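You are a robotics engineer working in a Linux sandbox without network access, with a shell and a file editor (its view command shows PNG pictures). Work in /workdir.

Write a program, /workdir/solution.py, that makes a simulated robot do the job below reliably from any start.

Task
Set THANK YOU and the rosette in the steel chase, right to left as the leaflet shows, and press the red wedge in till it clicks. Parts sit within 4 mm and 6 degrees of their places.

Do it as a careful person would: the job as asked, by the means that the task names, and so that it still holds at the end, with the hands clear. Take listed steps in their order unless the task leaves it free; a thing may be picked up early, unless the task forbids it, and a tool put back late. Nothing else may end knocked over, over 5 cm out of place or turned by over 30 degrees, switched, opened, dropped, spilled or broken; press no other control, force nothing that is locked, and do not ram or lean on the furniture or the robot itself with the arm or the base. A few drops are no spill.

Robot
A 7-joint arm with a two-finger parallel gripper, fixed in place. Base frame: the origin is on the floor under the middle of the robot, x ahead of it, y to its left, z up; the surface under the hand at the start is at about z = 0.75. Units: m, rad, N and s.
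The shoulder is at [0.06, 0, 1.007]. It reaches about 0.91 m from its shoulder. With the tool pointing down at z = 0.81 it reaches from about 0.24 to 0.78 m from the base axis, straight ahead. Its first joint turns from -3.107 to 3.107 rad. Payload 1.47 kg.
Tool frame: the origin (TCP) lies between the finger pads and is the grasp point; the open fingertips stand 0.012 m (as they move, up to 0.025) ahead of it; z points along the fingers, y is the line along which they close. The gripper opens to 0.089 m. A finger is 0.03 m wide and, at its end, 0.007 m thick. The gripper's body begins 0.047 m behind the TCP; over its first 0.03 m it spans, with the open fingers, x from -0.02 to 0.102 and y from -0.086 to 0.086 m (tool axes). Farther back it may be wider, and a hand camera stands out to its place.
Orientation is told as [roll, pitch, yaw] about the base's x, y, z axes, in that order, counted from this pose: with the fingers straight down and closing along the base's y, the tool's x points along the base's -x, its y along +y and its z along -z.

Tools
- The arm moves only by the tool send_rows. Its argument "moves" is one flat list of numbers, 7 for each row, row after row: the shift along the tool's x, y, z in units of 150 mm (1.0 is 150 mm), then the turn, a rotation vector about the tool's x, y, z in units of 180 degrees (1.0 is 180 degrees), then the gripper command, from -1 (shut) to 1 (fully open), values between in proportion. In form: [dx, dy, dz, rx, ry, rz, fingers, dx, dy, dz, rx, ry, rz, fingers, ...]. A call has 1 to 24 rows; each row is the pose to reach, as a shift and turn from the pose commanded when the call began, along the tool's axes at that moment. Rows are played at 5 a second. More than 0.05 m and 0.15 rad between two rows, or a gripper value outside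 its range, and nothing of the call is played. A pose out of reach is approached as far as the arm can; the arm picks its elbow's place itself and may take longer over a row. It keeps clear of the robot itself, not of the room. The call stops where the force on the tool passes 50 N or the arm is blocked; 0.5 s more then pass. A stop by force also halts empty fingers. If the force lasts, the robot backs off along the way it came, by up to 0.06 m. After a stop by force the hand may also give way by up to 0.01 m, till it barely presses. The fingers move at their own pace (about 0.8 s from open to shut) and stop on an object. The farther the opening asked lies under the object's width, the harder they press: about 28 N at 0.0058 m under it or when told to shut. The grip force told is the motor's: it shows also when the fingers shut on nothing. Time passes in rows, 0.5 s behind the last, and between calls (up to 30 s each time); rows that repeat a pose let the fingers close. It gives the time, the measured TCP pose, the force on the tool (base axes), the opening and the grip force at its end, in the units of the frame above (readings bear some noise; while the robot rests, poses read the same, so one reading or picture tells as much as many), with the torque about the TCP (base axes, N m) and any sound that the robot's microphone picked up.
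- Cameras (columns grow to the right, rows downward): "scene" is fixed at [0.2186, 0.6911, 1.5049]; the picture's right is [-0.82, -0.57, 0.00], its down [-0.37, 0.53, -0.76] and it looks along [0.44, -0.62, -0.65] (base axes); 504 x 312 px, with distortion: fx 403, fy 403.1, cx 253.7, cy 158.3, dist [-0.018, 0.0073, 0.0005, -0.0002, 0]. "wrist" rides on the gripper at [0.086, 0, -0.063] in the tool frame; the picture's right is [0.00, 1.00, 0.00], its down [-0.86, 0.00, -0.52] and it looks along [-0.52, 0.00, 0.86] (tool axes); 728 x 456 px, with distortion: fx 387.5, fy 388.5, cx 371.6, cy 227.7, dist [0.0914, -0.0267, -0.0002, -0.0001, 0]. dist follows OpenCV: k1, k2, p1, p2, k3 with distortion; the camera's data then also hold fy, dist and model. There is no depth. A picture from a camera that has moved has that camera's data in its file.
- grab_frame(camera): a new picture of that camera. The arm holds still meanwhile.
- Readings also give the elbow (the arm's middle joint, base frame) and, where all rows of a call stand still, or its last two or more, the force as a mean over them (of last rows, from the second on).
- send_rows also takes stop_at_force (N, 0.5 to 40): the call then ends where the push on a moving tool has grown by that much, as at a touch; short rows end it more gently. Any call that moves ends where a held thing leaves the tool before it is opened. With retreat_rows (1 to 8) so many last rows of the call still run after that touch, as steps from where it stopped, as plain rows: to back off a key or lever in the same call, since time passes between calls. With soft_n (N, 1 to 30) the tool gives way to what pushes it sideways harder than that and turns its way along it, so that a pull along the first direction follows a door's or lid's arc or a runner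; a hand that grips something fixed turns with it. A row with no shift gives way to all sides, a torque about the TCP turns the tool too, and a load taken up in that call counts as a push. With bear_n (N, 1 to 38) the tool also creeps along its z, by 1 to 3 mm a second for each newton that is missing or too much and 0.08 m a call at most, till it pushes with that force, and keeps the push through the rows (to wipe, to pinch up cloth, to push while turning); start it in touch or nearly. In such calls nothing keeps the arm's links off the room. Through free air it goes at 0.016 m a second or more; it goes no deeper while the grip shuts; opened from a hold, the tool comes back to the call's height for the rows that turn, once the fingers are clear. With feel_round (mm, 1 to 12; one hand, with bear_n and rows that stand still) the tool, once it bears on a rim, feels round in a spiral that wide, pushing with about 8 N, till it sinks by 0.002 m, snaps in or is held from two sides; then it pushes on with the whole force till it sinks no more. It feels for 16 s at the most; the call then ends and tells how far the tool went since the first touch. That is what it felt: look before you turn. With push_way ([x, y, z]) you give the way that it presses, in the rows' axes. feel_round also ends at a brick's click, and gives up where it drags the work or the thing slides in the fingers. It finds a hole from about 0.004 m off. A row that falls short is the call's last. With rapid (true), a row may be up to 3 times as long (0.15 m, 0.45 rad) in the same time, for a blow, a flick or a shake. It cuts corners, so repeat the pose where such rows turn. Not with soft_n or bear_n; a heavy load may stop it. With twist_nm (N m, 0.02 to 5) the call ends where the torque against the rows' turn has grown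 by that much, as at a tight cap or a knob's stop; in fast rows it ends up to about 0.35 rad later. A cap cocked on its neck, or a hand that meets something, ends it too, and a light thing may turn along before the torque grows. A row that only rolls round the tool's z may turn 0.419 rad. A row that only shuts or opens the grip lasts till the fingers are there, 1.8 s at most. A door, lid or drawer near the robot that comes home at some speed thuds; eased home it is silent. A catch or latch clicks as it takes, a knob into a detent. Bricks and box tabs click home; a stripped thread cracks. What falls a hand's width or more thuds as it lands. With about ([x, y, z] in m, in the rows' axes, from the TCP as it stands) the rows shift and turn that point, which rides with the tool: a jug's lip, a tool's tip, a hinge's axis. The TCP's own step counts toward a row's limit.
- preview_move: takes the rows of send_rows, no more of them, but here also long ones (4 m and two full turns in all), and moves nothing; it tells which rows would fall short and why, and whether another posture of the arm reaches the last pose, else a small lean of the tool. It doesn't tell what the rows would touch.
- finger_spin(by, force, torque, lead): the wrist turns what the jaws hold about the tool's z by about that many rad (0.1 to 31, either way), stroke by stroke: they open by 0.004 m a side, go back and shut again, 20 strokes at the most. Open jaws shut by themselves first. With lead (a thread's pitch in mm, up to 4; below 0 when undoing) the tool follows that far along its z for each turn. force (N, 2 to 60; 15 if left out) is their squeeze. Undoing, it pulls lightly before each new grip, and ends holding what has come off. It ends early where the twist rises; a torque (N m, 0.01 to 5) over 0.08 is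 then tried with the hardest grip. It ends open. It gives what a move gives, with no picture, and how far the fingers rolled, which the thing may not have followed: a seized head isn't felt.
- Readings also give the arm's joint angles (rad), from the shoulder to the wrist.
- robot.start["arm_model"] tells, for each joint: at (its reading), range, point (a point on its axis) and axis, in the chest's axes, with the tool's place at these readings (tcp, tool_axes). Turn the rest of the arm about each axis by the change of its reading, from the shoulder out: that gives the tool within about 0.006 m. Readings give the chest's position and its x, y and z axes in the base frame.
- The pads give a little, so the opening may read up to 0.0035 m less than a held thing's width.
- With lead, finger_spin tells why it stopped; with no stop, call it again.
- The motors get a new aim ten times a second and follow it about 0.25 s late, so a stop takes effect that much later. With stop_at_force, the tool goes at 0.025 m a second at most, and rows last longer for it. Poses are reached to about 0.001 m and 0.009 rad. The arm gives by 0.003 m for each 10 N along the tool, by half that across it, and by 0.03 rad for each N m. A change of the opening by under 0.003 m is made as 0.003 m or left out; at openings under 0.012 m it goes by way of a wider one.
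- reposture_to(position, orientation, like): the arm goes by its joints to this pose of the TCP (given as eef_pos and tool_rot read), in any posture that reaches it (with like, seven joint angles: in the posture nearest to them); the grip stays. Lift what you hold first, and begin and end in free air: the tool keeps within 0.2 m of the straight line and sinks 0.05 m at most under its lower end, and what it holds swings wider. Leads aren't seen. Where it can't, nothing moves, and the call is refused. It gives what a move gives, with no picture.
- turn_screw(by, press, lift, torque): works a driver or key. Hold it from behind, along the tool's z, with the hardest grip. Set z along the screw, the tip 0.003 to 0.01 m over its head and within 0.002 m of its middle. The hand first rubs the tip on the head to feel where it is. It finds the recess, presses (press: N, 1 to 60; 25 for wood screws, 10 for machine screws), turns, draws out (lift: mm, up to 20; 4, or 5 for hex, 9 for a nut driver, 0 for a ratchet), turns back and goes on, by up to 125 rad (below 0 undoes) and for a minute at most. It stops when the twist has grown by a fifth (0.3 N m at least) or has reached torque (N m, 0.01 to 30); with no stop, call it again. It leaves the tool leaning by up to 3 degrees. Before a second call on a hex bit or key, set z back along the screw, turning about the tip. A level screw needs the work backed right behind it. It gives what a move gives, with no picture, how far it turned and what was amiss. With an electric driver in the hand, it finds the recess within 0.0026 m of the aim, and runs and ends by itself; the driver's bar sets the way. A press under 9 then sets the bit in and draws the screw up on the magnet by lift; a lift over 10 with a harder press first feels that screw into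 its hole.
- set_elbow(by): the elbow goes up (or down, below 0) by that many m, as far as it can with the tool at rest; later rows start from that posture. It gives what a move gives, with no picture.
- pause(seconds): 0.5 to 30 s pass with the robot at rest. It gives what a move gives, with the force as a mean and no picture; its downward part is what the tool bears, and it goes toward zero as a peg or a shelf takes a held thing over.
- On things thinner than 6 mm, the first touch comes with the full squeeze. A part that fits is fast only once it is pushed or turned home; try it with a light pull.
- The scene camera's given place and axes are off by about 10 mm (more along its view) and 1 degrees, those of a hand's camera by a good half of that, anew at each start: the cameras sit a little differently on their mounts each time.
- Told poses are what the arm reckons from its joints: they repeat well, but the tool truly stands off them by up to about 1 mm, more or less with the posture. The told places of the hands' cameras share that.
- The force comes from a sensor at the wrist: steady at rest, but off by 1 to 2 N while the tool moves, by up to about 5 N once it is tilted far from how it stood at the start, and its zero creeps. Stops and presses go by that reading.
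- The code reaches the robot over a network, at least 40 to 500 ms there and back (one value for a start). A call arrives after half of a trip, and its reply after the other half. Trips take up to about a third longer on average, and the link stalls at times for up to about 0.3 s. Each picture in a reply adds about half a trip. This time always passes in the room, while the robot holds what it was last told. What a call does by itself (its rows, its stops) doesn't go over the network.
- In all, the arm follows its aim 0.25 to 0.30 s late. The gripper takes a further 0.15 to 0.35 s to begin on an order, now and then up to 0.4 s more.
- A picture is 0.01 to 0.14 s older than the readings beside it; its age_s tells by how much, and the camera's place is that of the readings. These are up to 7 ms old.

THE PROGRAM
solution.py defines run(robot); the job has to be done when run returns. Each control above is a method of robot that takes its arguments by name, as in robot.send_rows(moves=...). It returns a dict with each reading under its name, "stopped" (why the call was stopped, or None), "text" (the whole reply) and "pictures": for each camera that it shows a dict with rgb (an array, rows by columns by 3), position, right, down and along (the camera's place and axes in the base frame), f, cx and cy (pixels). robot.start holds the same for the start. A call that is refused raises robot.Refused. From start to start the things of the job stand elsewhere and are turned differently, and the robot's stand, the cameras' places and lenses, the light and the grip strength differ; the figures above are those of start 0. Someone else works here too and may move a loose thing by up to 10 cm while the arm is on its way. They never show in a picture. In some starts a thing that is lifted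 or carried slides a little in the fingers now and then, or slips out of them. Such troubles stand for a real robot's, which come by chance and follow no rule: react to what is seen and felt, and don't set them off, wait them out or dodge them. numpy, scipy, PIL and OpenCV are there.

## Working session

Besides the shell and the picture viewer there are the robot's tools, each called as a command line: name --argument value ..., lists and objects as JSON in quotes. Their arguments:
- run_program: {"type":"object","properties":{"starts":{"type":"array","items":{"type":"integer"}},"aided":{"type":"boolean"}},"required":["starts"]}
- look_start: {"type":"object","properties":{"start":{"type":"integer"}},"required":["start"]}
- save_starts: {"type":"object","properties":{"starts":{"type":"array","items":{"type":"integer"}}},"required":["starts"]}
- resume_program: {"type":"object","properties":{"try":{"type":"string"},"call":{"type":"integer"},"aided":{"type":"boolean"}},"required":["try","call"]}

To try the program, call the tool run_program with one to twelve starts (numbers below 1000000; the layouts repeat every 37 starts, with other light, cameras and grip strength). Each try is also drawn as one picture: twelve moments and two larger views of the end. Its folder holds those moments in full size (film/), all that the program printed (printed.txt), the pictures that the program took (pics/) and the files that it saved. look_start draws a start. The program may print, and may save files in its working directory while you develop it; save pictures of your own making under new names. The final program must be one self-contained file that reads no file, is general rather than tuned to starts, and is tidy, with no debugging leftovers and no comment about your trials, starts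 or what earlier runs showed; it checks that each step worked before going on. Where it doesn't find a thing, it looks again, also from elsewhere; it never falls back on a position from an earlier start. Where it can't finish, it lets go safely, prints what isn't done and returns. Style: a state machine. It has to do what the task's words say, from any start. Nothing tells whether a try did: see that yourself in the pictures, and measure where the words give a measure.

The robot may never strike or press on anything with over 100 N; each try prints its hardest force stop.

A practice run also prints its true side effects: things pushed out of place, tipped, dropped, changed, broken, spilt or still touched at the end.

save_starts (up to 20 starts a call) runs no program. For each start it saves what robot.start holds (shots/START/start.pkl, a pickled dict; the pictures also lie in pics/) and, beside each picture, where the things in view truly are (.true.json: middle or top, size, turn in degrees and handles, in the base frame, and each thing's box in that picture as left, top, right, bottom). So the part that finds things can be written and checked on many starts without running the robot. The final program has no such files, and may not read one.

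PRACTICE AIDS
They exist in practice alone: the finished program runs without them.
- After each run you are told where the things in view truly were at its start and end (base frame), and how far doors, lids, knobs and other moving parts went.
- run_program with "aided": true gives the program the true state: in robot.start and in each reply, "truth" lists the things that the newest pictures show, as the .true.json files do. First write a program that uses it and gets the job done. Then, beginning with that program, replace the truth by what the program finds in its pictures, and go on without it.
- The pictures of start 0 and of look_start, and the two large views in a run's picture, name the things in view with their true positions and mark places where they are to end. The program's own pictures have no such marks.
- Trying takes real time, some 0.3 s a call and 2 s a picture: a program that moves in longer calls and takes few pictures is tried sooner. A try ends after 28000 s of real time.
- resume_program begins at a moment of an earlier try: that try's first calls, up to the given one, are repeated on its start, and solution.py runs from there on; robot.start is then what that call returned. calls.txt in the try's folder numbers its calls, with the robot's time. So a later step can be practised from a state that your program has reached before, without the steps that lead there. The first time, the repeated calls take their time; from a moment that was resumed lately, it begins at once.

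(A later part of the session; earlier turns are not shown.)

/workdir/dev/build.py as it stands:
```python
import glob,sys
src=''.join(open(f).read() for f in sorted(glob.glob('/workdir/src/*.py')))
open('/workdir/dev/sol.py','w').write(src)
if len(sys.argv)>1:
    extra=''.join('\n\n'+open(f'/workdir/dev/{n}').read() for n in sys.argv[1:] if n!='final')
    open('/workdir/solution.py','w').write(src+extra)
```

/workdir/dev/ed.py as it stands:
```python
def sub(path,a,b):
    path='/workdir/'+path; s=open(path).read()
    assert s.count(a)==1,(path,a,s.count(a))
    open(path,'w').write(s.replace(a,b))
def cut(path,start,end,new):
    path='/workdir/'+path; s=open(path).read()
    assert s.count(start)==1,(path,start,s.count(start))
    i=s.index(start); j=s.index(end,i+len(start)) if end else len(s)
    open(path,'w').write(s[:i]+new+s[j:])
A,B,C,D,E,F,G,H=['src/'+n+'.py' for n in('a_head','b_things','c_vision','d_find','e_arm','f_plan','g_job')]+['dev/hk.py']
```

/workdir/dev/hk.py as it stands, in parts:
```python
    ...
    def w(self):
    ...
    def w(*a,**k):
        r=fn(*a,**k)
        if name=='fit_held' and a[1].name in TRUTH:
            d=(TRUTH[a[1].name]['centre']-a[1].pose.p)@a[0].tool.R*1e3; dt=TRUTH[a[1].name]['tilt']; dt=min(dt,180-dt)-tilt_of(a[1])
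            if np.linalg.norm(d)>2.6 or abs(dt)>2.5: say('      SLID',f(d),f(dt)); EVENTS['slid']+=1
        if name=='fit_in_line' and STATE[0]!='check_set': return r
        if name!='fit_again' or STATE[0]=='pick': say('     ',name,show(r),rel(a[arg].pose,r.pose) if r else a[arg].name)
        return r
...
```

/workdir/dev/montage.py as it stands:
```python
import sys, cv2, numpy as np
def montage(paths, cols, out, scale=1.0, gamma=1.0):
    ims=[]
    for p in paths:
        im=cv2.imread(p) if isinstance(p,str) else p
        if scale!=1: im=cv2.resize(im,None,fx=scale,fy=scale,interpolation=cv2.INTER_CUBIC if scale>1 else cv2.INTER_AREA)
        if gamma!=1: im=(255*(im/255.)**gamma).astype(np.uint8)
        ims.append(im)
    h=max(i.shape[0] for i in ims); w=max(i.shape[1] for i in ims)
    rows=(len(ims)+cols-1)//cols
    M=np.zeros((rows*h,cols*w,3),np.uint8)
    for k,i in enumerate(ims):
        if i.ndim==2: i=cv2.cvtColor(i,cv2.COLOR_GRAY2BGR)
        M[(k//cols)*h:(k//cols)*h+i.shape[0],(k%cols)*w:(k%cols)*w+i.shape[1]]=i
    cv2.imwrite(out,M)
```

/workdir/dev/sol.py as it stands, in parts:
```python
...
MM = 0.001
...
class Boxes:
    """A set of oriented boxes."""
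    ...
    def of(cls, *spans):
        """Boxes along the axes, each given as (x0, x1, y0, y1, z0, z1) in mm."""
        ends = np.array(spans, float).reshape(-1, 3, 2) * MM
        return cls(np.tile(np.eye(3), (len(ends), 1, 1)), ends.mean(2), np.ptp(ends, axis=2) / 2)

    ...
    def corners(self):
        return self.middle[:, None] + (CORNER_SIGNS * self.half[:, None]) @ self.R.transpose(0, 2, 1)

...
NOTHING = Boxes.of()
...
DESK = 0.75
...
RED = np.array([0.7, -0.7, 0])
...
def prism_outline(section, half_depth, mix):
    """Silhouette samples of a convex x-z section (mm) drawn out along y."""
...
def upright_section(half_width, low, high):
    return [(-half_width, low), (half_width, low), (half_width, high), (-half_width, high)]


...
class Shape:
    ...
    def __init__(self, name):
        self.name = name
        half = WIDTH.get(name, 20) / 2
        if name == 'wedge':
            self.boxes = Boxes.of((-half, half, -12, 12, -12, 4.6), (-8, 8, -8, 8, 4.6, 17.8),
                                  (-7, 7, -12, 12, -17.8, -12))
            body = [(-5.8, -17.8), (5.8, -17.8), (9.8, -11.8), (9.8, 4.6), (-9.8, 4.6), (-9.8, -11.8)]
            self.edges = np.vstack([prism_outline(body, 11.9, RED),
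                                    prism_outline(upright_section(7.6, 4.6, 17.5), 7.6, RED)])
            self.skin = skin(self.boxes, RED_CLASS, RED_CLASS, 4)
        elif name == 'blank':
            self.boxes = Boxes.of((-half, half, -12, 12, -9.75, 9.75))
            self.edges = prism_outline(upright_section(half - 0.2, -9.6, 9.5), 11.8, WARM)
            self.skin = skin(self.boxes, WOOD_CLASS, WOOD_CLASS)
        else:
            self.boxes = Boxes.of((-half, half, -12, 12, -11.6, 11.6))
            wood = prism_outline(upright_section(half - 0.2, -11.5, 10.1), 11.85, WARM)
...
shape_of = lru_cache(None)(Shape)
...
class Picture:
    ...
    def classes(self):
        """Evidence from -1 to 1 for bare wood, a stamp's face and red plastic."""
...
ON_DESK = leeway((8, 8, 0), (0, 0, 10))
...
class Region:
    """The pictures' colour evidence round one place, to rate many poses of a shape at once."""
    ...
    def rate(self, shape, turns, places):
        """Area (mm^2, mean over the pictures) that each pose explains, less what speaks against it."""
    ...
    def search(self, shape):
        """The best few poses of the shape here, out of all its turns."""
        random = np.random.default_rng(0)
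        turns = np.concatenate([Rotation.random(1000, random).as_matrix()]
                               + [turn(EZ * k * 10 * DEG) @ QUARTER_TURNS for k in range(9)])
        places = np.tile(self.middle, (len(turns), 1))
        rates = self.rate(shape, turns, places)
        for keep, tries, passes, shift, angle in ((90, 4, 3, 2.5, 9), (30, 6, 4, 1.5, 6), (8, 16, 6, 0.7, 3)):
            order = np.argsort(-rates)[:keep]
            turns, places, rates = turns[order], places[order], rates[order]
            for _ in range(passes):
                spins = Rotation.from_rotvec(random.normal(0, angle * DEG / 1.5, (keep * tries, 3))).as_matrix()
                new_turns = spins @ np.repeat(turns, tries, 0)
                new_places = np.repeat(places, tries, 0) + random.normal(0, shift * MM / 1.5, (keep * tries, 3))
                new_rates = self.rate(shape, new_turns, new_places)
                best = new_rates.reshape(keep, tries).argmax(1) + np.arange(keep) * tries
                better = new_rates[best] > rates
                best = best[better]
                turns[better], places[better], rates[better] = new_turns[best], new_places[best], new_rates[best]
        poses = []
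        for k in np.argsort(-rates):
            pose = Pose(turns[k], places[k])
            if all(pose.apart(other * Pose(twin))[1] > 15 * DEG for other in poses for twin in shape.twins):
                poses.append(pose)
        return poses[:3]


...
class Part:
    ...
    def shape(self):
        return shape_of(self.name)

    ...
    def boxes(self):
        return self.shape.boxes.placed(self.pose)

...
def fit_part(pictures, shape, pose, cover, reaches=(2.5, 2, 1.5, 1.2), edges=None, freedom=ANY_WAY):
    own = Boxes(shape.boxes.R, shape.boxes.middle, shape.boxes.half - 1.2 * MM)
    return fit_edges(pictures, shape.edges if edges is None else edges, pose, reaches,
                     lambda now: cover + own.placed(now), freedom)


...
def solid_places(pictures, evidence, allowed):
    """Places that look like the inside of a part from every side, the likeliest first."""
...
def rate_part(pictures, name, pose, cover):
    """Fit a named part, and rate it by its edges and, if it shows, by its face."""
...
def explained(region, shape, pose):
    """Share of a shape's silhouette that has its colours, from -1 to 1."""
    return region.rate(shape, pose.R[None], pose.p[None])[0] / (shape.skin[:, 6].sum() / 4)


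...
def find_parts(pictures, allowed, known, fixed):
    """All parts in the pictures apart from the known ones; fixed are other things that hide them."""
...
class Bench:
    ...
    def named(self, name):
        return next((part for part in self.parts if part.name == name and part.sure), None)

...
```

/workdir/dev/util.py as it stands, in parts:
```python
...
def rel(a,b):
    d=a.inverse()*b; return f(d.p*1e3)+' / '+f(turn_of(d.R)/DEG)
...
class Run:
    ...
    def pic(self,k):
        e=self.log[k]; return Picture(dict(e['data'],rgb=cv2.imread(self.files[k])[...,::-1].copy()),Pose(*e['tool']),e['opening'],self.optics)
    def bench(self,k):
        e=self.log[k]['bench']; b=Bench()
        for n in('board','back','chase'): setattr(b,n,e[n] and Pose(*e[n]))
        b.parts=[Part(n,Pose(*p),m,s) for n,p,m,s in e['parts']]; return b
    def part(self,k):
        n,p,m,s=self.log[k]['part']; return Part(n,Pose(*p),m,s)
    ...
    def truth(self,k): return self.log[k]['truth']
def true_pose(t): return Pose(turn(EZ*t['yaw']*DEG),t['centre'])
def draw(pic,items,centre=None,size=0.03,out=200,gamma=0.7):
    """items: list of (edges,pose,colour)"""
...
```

```bash
cd /workdir/dev; cat > v4.py <<'EOF'
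from util import *
R=Run((19,11)); p=R.pic(27); part=R.part(27)
a=draw(p,[(part.shape.edges,part.pose,(0,255,0))],None,0,728)
b=draw(p,[(part.shape.edges,part.pose,(0,255,0))],part.pose.p,0.04,456)
R=Run((19,9)); p=R.pic(61); part=R.part(61)
c=draw(p,[(part.shape.edges,part.pose,(0,255,0))],None,0,728)
d=draw(p,[(part.shape.edges,part.pose,(0,255,0))],part.pose.p,0.04,456)
for k in (61,62,63,64,65,66,67,77,78,79,119): print(k,R.truth(k)['wedge'])
montage([a,b,c,d],2,'m1.png')
EOF
python3 v4.py
```

```text
61 {'name': 'locking wedge', 'centre': [0.406, -0.253, 0.768], 'size': [0.02, 0.024, 0.036], 'yaw': -140.0, 'tilt': 0, 'foot_top_z': [0.75, 0.786]}
62 {'name': 'locking wedge', 'centre': [0.406, -0.253, 0.768], 'size': [0.02, 0.024, 0.036], 'yaw': -140.0, 'tilt': 0, 'foot_top_z': [0.75, 0.786]}
63 {'name': 'locking wedge', 'centre': [0.406, -0.253, 0.768], 'size': [0.02, 0.024, 0.036], 'yaw': -140.0, 'tilt': 0, 'foot_top_z': [0.75, 0.786]}
64 {'name': 'locking wedge', 'centre': [0.406, -0.253, 0.768], 'size': [0.02, 0.024, 0.036], 'yaw': -140.0, 'tilt': 0, 'foot_top_z': [0.75, 0.786]}
65 {'name': 'locking wedge', 'centre': [0.406, -0.253, 0.768], 'size': [0.02, 0.024, 0.036], 'yaw': -140.0, 'tilt': 0, 'foot_top_z': [0.75, 0.786]}
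66 {'name': 'locking wedge', 'centre': [0.406, -0.253, 0.768], 'size': [0.02, 0.024, 0.036], 'yaw': -140.0, 'tilt': 0, 'foot_top_z': [0.75, 0.786]}
67 {'name': 'locking wedge', 'centre': [0.406, -0.253, 0.768], 'size': [0.02, 0.024, 0.036], 'yaw': -140.0, 'tilt': 0, 'foot_top_z': [0.75, 0.786]}
77 {'name': 'locking wedge', 'centre': [0.406, -0.253, 0.768], 'size': [0.02, 0.024, 0.036], 'yaw': -140.0, 'tilt': 0, 'foot_top_z': [0.75, 0.786]}
78 {'name': 'locking wedge', 'centre': [0.406, -0.253, 0.768], 'size': [0.02, 0.024, 0.036], 'yaw': -140.0, 'tilt': 0, 'foot_top_z': [0.75, 0.786]}
79 {'name': 'locking wedge', 'centre': [0.406, -0.253, 0.768], 'size': [0.02, 0.024, 0.036], 'yaw': -140.0, 'tilt': 0, 'foot_top_z': [0.75, 0.786]}
119 {'name': 'locking wedge', 'centre': [0.406, -0.253, 0.768], 'size': [0.02, 0.024, 0.036], 'yaw': -140.0, 'tilt': 0, 'foot_top_z': [0.75, 0.786]}
```

View /workdir/dev/m1.png

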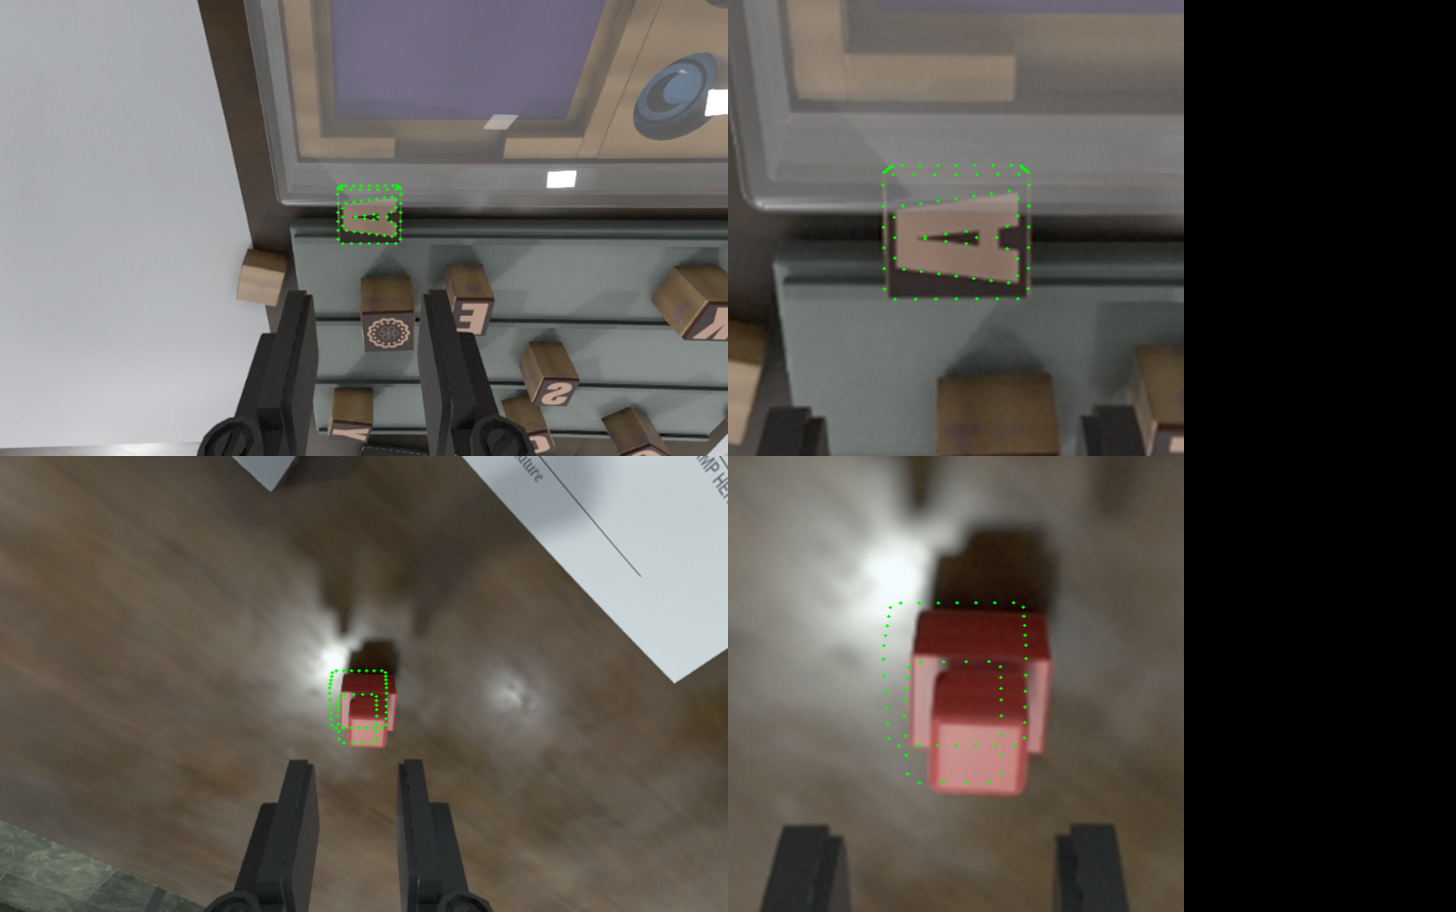

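```bash
cd /workdir/dev; cat > v4.py <<'EOF'
from util import *
R=Run((19,9)); part=R.part(61); T=true_pose(R.truth(61)['wedge'])
ims=[]
for k in (62,63,64,65,66,67,77,78,79,119,120,121):
    p=R.pic(k); ims.append(draw(p,[(part.shape.edges,T,(0,255,0))],T.p,0.04,240))
    red=p.classes[2]; p2=R.pic(k); p2.raw=np.dstack([((red+1)*127).astype(np.uint8)]*3); ims.append(draw(p2,[],T.p,0.04,240,1))
montage(ims,6,'m1.png')
for ks in ((62,63,64),(62,63,64,65,66,67),(77,78,79),(119,120,121)):
    P=[R.pic(k) for k in ks]; b=R.bench(ks[0])
    red=solid_places(P,lambda p:p.classes[2],lambda pts:np.linalg.norm((pts-T.p)[...,:2],axis=-1)<0.04)
    print(ks,red)
    for pl in red[:1]:
        reg=Region(P,pl)
        for rough in reg.search(shape_of('wedge')):
            fit=rate_part(P,'wedge',rough,NOTHING); print('  ',rel(T,rough),'->',rel(T,fit.pose),fit.merit,explained(reg,fit.shape,fit.pose))
EOF
python3 v4.py
```

```text
(62, 63, 64) [array([ 0.411, -0.253,  0.757]), array([ 0.395, -0.255,  0.767]), array([ 0.407, -0.269,  0.767]), array([ 0.403, -0.239,  0.762])]
   0.7 2.0 -6.8 / 120.4 -128.0 -8.3 -> 0.8 2.8 -5.5 / 121.4 -121.7 -8.8 0.36651057612493015 0.7505878
   -0.0 0.2 -9.4 / -5.3 -179.5 -10.0 -> 0.7 0.2 -8.9 / -2.2 -176.5 -6.0 0.3706003533074951 0.7611445
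(62, 63, 64, 65, 66, 67) [array([ 0.407, -0.255,  0.762]), array([ 0.393, -0.247,  0.762])]
   0.6 1.7 -7.3 / 177.3 -1.3 -1.8 -> 1.3 1.0 -8.3 / -179.7 2.8 4.0 0.4600250063662219 0.80474406
   0.9 1.3 -6.3 / -124.3 -129.2 7.3 -> 0.7 1.4 -6.0 / 124.8 126.4 -20.6 0.29194473264329107 0.7527352
(77, 78, 79) [array([ 0.405, -0.257,  0.762]), array([ 0.403, -0.241,  0.762]), array([ 0.419, -0.249,  0.767]), array([ 0.389, -0.253,  0.762])]
   1.5 1.1 -7.0 / 4.4 -179.3 -4.3 -> 1.5 0.5 -7.4 / 2.5 -178.8 3.5 0.44813193869749984 0.8742081
   1.3 0.5 -5.6 / 131.9 -115.0 12.0 -> 0.8 0.7 -5.6 / 132.4 -112.6 22.5 0.32024197768734874 0.80766267
(119, 120, 121) [array([ 0.405, -0.257,  0.762]), array([ 0.397, -0.243,  0.762]), array([ 0.415, -0.243,  0.772]), array([ 0.421, -0.259,  0.762]), array([ 0.389, -0.259,  0.767])]
   1.6 0.8 -1.3 / -0.2 -1.4 -179.3 -> 1.2 0.4 -1.1 / -3.3 -0.1 178.0 0.5982298582514294 0.8970438
   2.1 1.1 -7.6 / 0.5 -179.1 0.5 -> 1.9 0.5 -9.5 / 3.4 178.4 2.3 0.3646509704472606 0.85954857
   2.4 0.9 -6.0 / 147.4 -102.6 11.2 -> 2.6 0.2 -6.7 / -141.4 106.8 -10.8 0.25611136375172944 0.86213243
```

View /workdir/dev/m1.png

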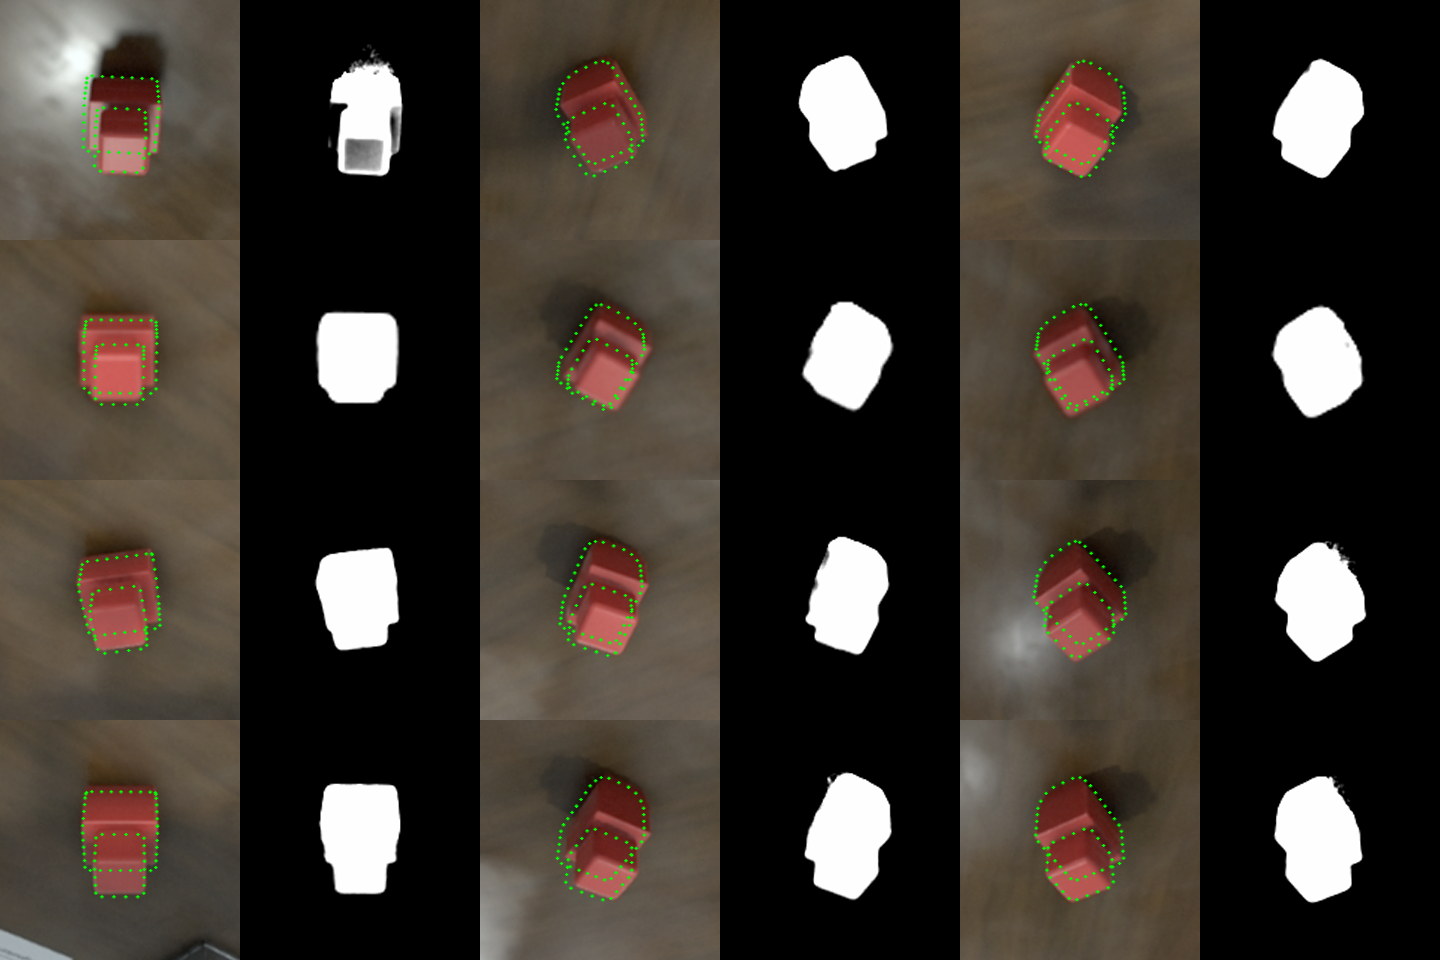

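```bash
cd /workdir/dev; cat > v4.py <<'EOF'
from util import *
R=Run((19,9)); part=R.part(61); T=true_pose(R.truth(61)['wedge'])
ks=(62,63,64,78,79,119,120,121); P=[R.pic(k) for k in ks]
pose,s=fit_part(P,part.shape,T,NOTHING,freedom=ON_DESK); print(rel(T,pose),s)
pose2,s=fit_part(P,part.shape,T,NOTHING); print(rel(T,pose2),s)
ims=[draw(p,[(part.shape.edges,pose,(0,255,0))],pose.p,0.028,360) for p in P]
b=R.bench(60); w=R.part(60)
P=[R.pic(k) for k in (57,58,59,60)]
ims+=[draw(p,[(part.shape.edges,w.pose,(0,255,0))],w.pose.p,0.028,360) for p in P]
montage(ims,4,'m1.png')
EOF
python3 v4.py
```

```text
1.1 0.9 0.0 / 0.0 0.0 -2.9 0.560837126006464
1.3 0.8 -0.7 / -0.8 0.1 -2.9 0.5976760921514965
```

View /workdir/dev/m1.png

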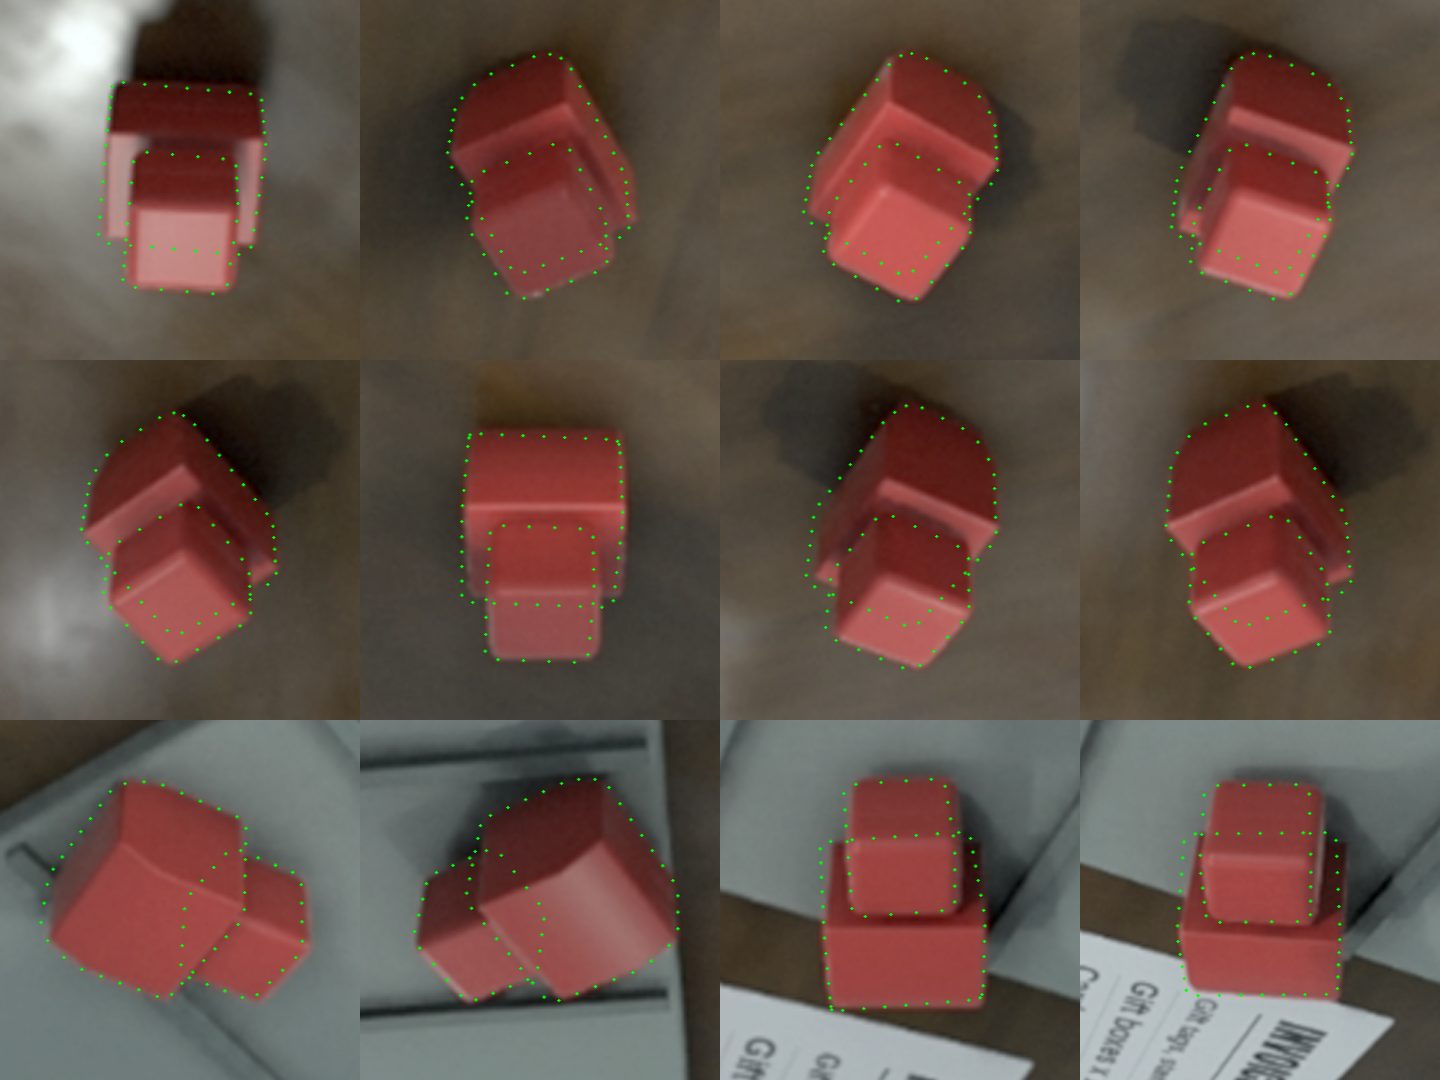

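```bash
cd /workdir/dev; cat > t15.py <<'EOF'
from util import *
import glob
sets=[]
for d in sorted(glob.glob('/workdir/runs/01[6-9]_start*')):
    try: R=Run(d)
    except Exception as e: continue
    ks=[k for k,e in enumerate(R.log) if e['state']=='study' and e['part'] and e['part'][0]=='wedge']
    groups=[]
    for k in ks:
        if groups and groups[-1][-1]==k-1 and len(groups[-1])<3: groups[-1].append(k)
        else: groups.append([k])
    for g in groups[:2]:
        if len(g)<3 or g[-1]+1>=len(R.log): continue
        b=R.bench(g[-1]+1); w=b.named('wedge')
        if not w: continue
        t=R.truth(g[0])['wedge']
        if np.linalg.norm(w.pose.p-t['centre'])>0.004: continue
        P=[R.pic(k) for k in g]
        for p in P: p.rgb; p.clear
        sets.append((P,w.pose,b.cover(w))); print(d[-10:],g,w.merit,t['tilt'])
def model(v):
    w1,w2,knee,w3,dep,sh,hx,hy,top,bot=v
    body=[(-w3,bot),(w3,bot),(w2,knee),(w1,sh),(-w1,sh),(-w2,knee)]
    return np.vstack([prism_outline(body,dep,RED),prism_outline(upright_section(hx,sh,top),hy,RED)])
def score(v):
    e=model(v); s=[]
    for i,(P,pose,cover) in enumerate(sets):
        s.append(fit_part(P,shape_of('wedge'),pose,cover,(1.5,1.2),e)[1])
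    return np.mean(s)
v=np.array([9.8,9.8,-11.8,5.8,11.9,4.6,7.6,7.6,17.5,-17.8]); best=score(v); print(best)
for step in (0.8,0.4,0.4,0.2):
    for i in range(len(v)):
        for sg in (1,-1):
            moved=False
            while True:
                u=v.copy(); u[i]+=sg*step*(2 if i==2 else 1); s=score(u)
                if s>best+0.0005: v,best,moved=u,s,True
                else: break
            if moved: break
    print(step,v,best)
    e=model(v); sets=[(P,fit_part(P,shape_of('wedge'),pose,cover,(2,1.5,1.2),e)[0],cover) for P,pose,cover in sets]; best=score(v)
ims=[draw(p,[(model(v),pose,(0,255,0))],pose.p,0.028,240) for P,pose,_ in sets[:8] for p in P]
montage(ims,6,'m1.png')
EOF
time python3 t15.py
```

```text
016_start1 [131, 132, 133] 0.9310189810441231 0
016_start1 [135, 136, 137] 0.9701973196799439 90
017_start0 [78, 79, 80] 1.003502568194793 90
017_start2 [80, 81, 82] 0.9820087822514137 77
18_start19 [57, 58, 59] 0.9553352392362473 90
18_start24 [73, 74, 75] 1.0249127873864574 72
18_start34 [54, 55, 56] 0.9251732329014274 87
18_start35 [80, 81, 82] 1.0039647735542538 90
018_start5 [58, 59, 60] 0.9804929300095511 94
19_start10 [58, 59, 60] 0.9736390442974034 90
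19_start12 [55, 56, 57] 0.7378528811416959 60
19_start13 [59, 60, 61] 1.00192123385987 0
019_start6 [60, 61, 62] 0.997426921498709 88
019_start7 [63, 64, 65] 0.9502725867526168 0
019_start8 [57, 58, 59] 0.9936672420071674 90
019_start9 [57, 58, 59] 0.9389610310821791 90
0.7104974904240855
0.8 [  9.    9.8 -11.8   6.6  11.9   3.    6.8   7.6  17.5 -17.8] 0.7950580765416602
0.4 [  9.4   9.8 -11.8   6.6  11.9   2.6   7.2   7.6  17.5 -17.8] 0.8209042981818155
0.4 [  9.8   9.8 -11.8   6.6  11.9   2.6   7.2   7.6  17.5 -17.8] 0.823794229323142
0.2 [  9.8   9.6 -11.8   6.6  11.9   2.4   7.2   7.6  17.3 -18. ] 0.834499459700919
real	0m49.293s
user	0m43.719s
sys	0m5.697s
```

View /workdir/dev/m1.png

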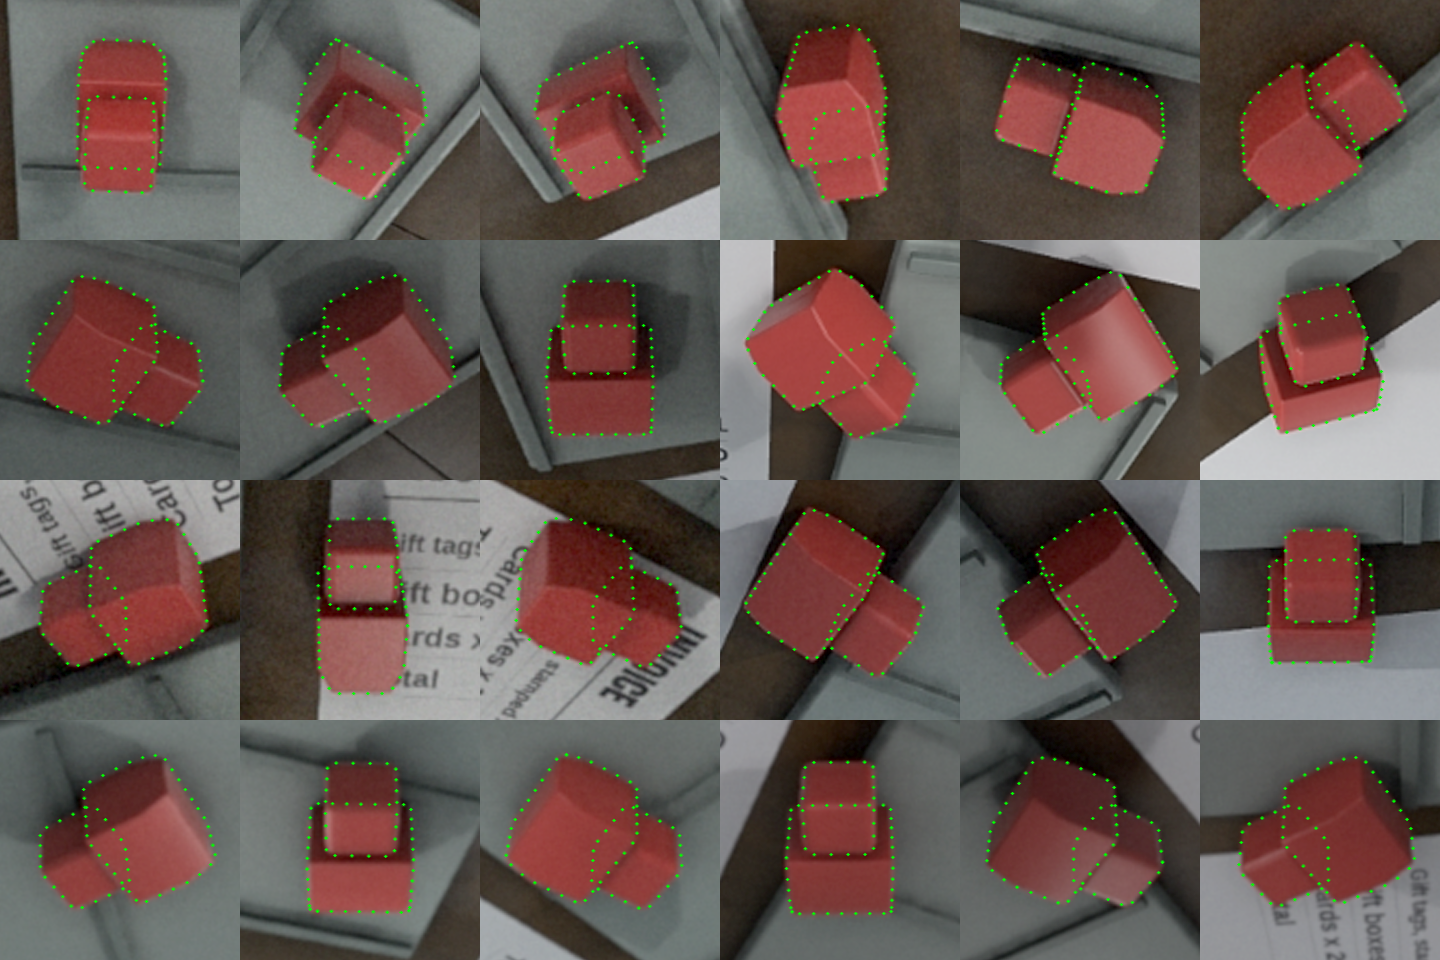

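```bash
cd /workdir/dev; grep -h -A6 "move wedge" ../runs/01[6-9]*/log.txt | grep -E "move wedge|grip 0.0" | sed 's/.*cost/cost/' | paste - - | awk '{print $4,$NF}' | sort | uniq -c
cat > e1.py <<'EOF'
from ed import *
sub(B,"""            self.boxes = Boxes.of((-half, half, -12, 12, -12, 4.6), (-8, 8, -8, 8, 4.6, 17.8),
                                  (-7, 7, -12, 12, -17.8, -12))
            body = [(-5.8, -17.8), (5.8, -17.8), (9.8, -11.8), (9.8, 4.6), (-9.8, 4.6), (-9.8, -11.8)]
            self.edges = np.vstack([prism_outline(body, 11.9, RED),
                                    prism_outline(upright_section(7.6, 4.6, 17.5), 7.6, RED)])""",
"""            self.boxes = Boxes.of((-half, half, -12, 12, -12, 2.5), (-7.5, 7.5, -8, 8, 2.5, 17.8),
                                  (-7.5, 7.5, -12, 12, -17.8, -12))
            body = [(-6.6, -17.9), (6.6, -17.9), (9.7, -11.7), (9.7, 2.5), (-9.7, 2.5), (-9.7, -11.7)]
            self.edges = np.vstack([prism_outline(body, 11.9, RED),
                                    prism_outline(upright_section(7.2, 2.5, 17.4), 7.6, RED)])""")
sub(C,"""        places = np.tile(self.middle, (len(turns), 1))
        rates = self.rate(shape, turns, places)""","""        corners = shape.boxes.corners().reshape(-1, 3)

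        def above_desk(turns, places):
            return np.c_[places[:, :2], np.maximum(places[:, 2], DESK - 1.5 * MM - (turns[:, 2] @ corners.T).min(1))]

        places = above_desk(turns, np.tile(self.middle, (len(turns), 1)))
        rates = self.rate(shape, turns, places)""")
sub(C,"""                new_places = np.repeat(places, tries, 0) + random.normal(0, shift * MM / 1.5, (keep * tries, 3))
""","""                shifts = random.normal(0, shift * MM / 1.5, (keep * tries, 3))
                new_places = above_desk(new_turns, np.repeat(places, tries, 0) + shifts)
""")
EOF
python3 e1.py; python3 build.py; cat t8.py | head -30
cat > t16.py <<'EOF'
# replay all study groups: find_parts near the truth
from util import *
import glob,sys
from multiprocessing import Pool
def one(d):
    o=[]
    try: R=Run(d)
    except Exception as e: return o
    ks=[k for k,e in enumerate(R.log) if e['state']=='study' and e['part'] and e['part'][0] in sys.argv[1].split(',')]
    groups=[]
    for k in ks:
        if groups and groups[-1][-1]==k-1 and len(groups[-1])<3: groups[-1].append(k)
        else: groups.append([k])
    for g in groups[:6]:
        if len(g)<3: continue
        b=R.bench(g[0]); part=R.part(g[0]); T=R.truth(g[-1]); t=T[part.name]
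        place=np.r_[t['centre'][:2],DESK+0.015]
        P=[R.pic(k) for k in g]
        found=find_parts(P,lambda pts:np.linalg.norm((pts-place)[...,:2],axis=-1)<0.04,b.parts,b.cover())
        w=next((p for p in found if p.name==part.name),None)
        o.append(f"{d[-11:]} {g} {part.name} "+(f"m{w.merit:.2f} d{np.linalg.norm(w.pose.p-t['centre'])*1e3:.1f} t{np.degrees(np.arccos(np.clip(w.pose.R[2,2],-1,1))):.0f}/{t['tilt']}" if w else 'MISSING'))
    return o
with Pool(4) as p:
    for o in p.map(one,sorted(glob.glob('/workdir/runs/'+sys.argv[2]+'_start*'))):
        for l in o: print(l)
EOF
nproc; OMP_NUM_THREADS=1 python3 t16.py wedge,blank '01[6-9]'
```

```text
      1 16.0 16.0
      1 16/25 -7.0
      2 16/25 15.9
      9 16/25 16.0
      4 16/25 16.1
      2 20/29 19.9
      1 20/29 20.0
      1 24/33 23.9
      5 24/33 24.0
      2 24/33 24.1
      1 24/33 24.4
      1 24/33 24.8
from util import *
import sys
for s in [int(a) for a in sys.argv[1:]] or (0,2,11,24,30,35):
    P,T,o,ok=load_old(f'../runs/006_start{s}/log.pkl'); t=time.time()
    B=Bench(); b=find_board(P); B.board,sup=fit_edges(P,BOARD_EDGES,b,(8,5,3,1.5),freedom=ON_DESK); B.back=find_back_edge(P,B.board)
    B.chase=find_chase(P)
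    B.parts=find_parts(P,B.in_front,[],B.cover())
    print(s,report(B.parts,T),round(time.time()-t,1))
    start=pickle.load(open(f'../shots/{s}/start.pkl','rb'))
    pickle.dump((B,T,start),open(f'bench{s}.pkl','wb'))
2
/016_start1 [65, 66, 67] blank m1.02 d0.3 t179/0
/016_start1 [131, 132, 133] wedge m0.96 d0.2 t1/0
/016_start1 [135, 136, 137] wedge m1.02 d0.4 t90/90
/016_start1 [139, 140, 141] wedge m1.02 d0.4 t0/0
/016_start1 [142, 143, 144] wedge m0.95 d1.2 t1/0
/017_start0 [29, 30, 31] blank m1.10 d0.6 t179/0
/017_start0 [78, 79, 80] wedge m1.16 d1.0 t90/90
/017_start2 [40, 41, 42] blank m1.06 d1.2 t180/0
/017_start2 [80, 81, 82] wedge m1.14 d1.1 t77/77
017_start24 [45, 46, 47] blank m1.10 d1.1 t179/0
018_start19 [29, 30, 31] blank m0.97 d1.2 t179/0
018_start19 [57, 58, 59] wedge m1.06 d1.4 t90/90
018_start24 [41, 42, 43] blank m1.09 d0.5 t0/0
018_start24 [73, 74, 75] wedge m1.15 d1.0 t74/72
018_start34 [29, 30, 31] blank m1.02 d1.5 t1/0
018_start34 [54, 55, 56] wedge m1.10 d1.1 t87/87
018_start35 [55, 56, 57] blank m1.06 d0.7 t1/0
018_start35 [80, 81, 82] wedge m1.11 d1.1 t90/90
/018_start5 [29, 30, 31] blank m1.12 d1.1 t180/0
/018_start5 [58, 59, 60] wedge m1.08 d0.9 t93/94
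019_start10 [29, 30, 31] blank m1.03 d0.9 t154/27
019_start10 [58, 59, 60] wedge m1.05 d1.0 t90/90
019_start12 [29, 30, 31] blank m0.91 d1.4 t1/0
019_start12 [55, 56, 57] wedge m0.81 d2.0 t59/60
019_start13 [29, 30, 31] blank m1.10 d0.6 t180/0
019_start13 [59, 60, 61] wedge m1.05 d0.1 t0/0
/019_start6 [30, 31, 32] blank m1.13 d1.8 t90/90
/019_start6 [60, 61, 62] wedge m1.14 d1.6 t88/88
/019_start7 [29, 30, 31] blank m1.07 d1.2 t90/90
/019_start7 [63, 64, 65] wedge m0.98 d0.8 t1/0
/019_start8 [29, 30, 31] blank m1.05 d1.1 t1/0
/019_start8 [57, 58, 59] wedge m1.13 d2.0 t91/90
/019_start9 [29, 30, 31] blank m0.94 d1.2 t2/0
/019_start9 [57, 58, 59] wedge m1.01 d1.6 t90/90
/019_start9 [62, 63, 64] wedge m0.86 d1.5 t2/0
/019_start9 [65, 66, 67] wedge m0.95 d2.2 t1/0
/019_start9 [77, 78, 79] wedge m0.89 d1.7 t1/0
/019_start9 [80, 81, 82] wedge m0.88 d1.9 t0/0
```

```bash
cd /workdir; for r in runs/01[6-9]*; do grep -H -B6 -A8 "left the tool" $r/log.txt | grep -v "pic\|fit_chase" | sed 's/runs\///; s/\/log.txt//' | cut -c1-200; done | head -90
```

```text
016_start1-   move T m1.24 @623.2 -33.4 769.4 t1 y165 [true T d0.8 t0 y165] sets cost 4.5 w 24/33 pitch 1>0 tip 0.0 0.0 -5.0
016_start1-      fit_again T m0.91 @623.2 -33.4 769.4 t1 y164 [true T d0.8 t0 y165] 0.0 0.0 -0.0 / -0.0 -0.0 -1.1
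016_start1-    grip 0.0 -> 24.0
016_start1-80s align T J3=0.1
016_start1:    STOP stopped in row 18: the held thing left the tool; the commanded pose is now the measured one heard None at 530.5 -13.4 847.1 F 0.3 0.4 0.1 w 0.0
016_start1-  EXC Snag  [('align', 1664), ('travel', 1443)]
016_start1-86s recover T J3=-0.1
016_start1-86s study T J3=-0.1
--
016_start1-   move wedge m0.93 @581.0 -102.2 775.7 t1 y-91 [true wedge d0.4 t0 y-90] sets cost 2.5 w 16/25 pitch 0>0 tip 0.0 0.0 -7.0
016_start1-      fit_again wedge m0.77 @581.2 -102.2 775.7 t1 y-90 [true wedge d0.4 t0 y-90] 0.0 0.2 -0.0 / 0.0 0.0 0.3
016_start1-    grip 0.0 -> 16.0
016_start1-1303s align wedge J3=0.2
016_start1:    STOP stopped in row 7: the held thing left the tool; the commanded pose is now the measured one heard None at 511.7 77.4 855.4 F 1.0 0.6 0.2 w 0.0
016_start1-  EXC Snag  [('align', 1664), ('travel', 1443)]
016_start1-1307s recover wedge J3=0.3
016_start1-1307s study wedge J3=0.3
016_start1-      wedge m0.97 @536.1 92.4 761.7 t90 y-6 [true wedge d0.7 t90 y173]
016_start1-1321s choose wedge J3=0.5
017_start2-   move N m1.24 @742.3 -101.5 769.3 t0 y-90 [true N d1.1 t0 y-90] sets cost 2.6 w 24/33 pitch 0>0 tip 7.5 0.0 1.0
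017_start2-      fit_again N m0.90 @742.3 -102.0 769.3 t0 y-90 [true N d1.0 t0 y-90] 0.4 0.0 -0.0 / 0.0 -0.0 0.2
017_start2-    grip 0.0 -> 24.0
017_start2-171s align N J3=-0.2
017_start2:    STOP row 2: the held thing left the tool heard None at 742.1 -109.2 840.3 F 0.1 0.1 -0.2 w 0.0
017_start2-  EXC Snag  [('align', 1670), ('travel', 1438), ('rise', 1434)]
017_start2-172s recover N J3=-0.2
017_start2-172s study N J3=-0.2
017_start2-      N m1.21 @741.7 -102.0 769.1 t1 y-94 [true N d1.8 t0 y-95]
017_start2-184s choose N J3=0.5
--
017_start2-   move K m1.25 @742.2 -49.6 769.4 t0 y-90 [true K d1.1 t0 y-90] sets cost 2.6 w 24/33 pitch 0>-0 tip 7.5 0.0 1.0
017_start2-      fit_again K m0.91 @741.8 -49.5 769.4 t0 y-90 [true K d1.4 t0 y-90] -0.0 -0.4 -0.0 / -0.0 -0.0 0.4
017_start2-    grip 0.0 -> 24.0
017_start2-234s align K J3=0.2
017_start2:    STOP row 10: the held thing left the tool heard None at 536.0 0.8 840.4 F -0.4 0.1 0.3 w 0.0
017_start2-  EXC Snag  [('align', 1670), ('travel', 1448)]
017_start2-238s recover K J3=0.3
017_start2-238s study K J3=0.3
018_start24-    ELBOW 0.5 -> 0.3 6.2 s -0.6 0.2 0.6 / -0.1 0.0 0.1
018_start24-      fit_again N? m0.53 @792.6 -97.1 762.6 t73 y-179 [true N d0.7 t74 y1] -0.0 0.1 0.1 / -0.9 0.0 -0.3
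018_start24-    grip 0.0 -> 24.1
018_start24-201s park N J3=0.1
018_start24:    STOP row 4: the held thing left the tool heard None at 702.9 -161.7 857.5 F 0.6 0.0 0.1 w 0.0
018_start24-  EXC Snag  [('park', 1645), ('travel', 1461)]
018_start24-204s recover N J3=0.1
018_start24-204s study N J3=0.1
018_start24-      N? m1.45 @746.5 -151.2 760.4 t89 y-85 [true N d1.0 t90 y-102]
018_start24-   cpu 3
018_start35-   move H m0.00 @380.0 -100.0 761.6 t0 y-120 [true H d76.0 t90 y-93] sets cost 2.6 w 24/33 pitch 0>-0 tip 7.5 0.0 1.0
018_start35-      fit_again H m0.73 @379.7 -99.0 761.6 t0 y-119 [true H d1.1 t0 y-119] -0.7 -0.8 0.0 / -0.0 -0.0 0.7
018_start35-    grip 0.0 -> 24.1
018_start35-264s align H J3=0.2
018_start35:    STOP row 4: the held thing left the tool heard None at 440.6 -6.5 843.4 F -0.4 -0.1 -0.8 w 0.0
018_start35-  EXC Snag  [('align', 1683), ('travel', 1461)]
018_start35-267s recover H J3=0.3
018_start35-267s study H J3=0.3
018_start35-    ELBOW 0.6 -> 0.6 2.5 s -0.1 -0.0 -0.1 / 0.1 0.0 0.0
--
018_start35-329s choose H J3=0.1
018_start35-   move A m1.23 @693.1 256.8 769.2 t1 y-90 [true A d1.2 t0 y-90] sets cost 2.6 w 24/33 pitch -1>0 tip -7.5 0.0 1.0
018_start35-      fit_again A m0.81 @693.0 257.1 769.2 t1 y-90 [true A d1.4 t0 y-90] -0.3 -0.1 -0.0 / -0.0 -0.0 0.1
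018_start35-    grip 0.0 -> 24.1
018_start35:    STOP row 5: the held thing left the tool heard None at 693.5 264.0 817.6 F -0.1 -0.3 -0.7 w 0.0
018_start35-345s recover A J3=-0.3
018_start35-345s study A J3=-0.3
018_start35-      A m1.25 @691.8 255.1 769.4 t0 y-90 [true A d1.3 t0 y-90]
018_start35-359s choose A J3=0.4
```

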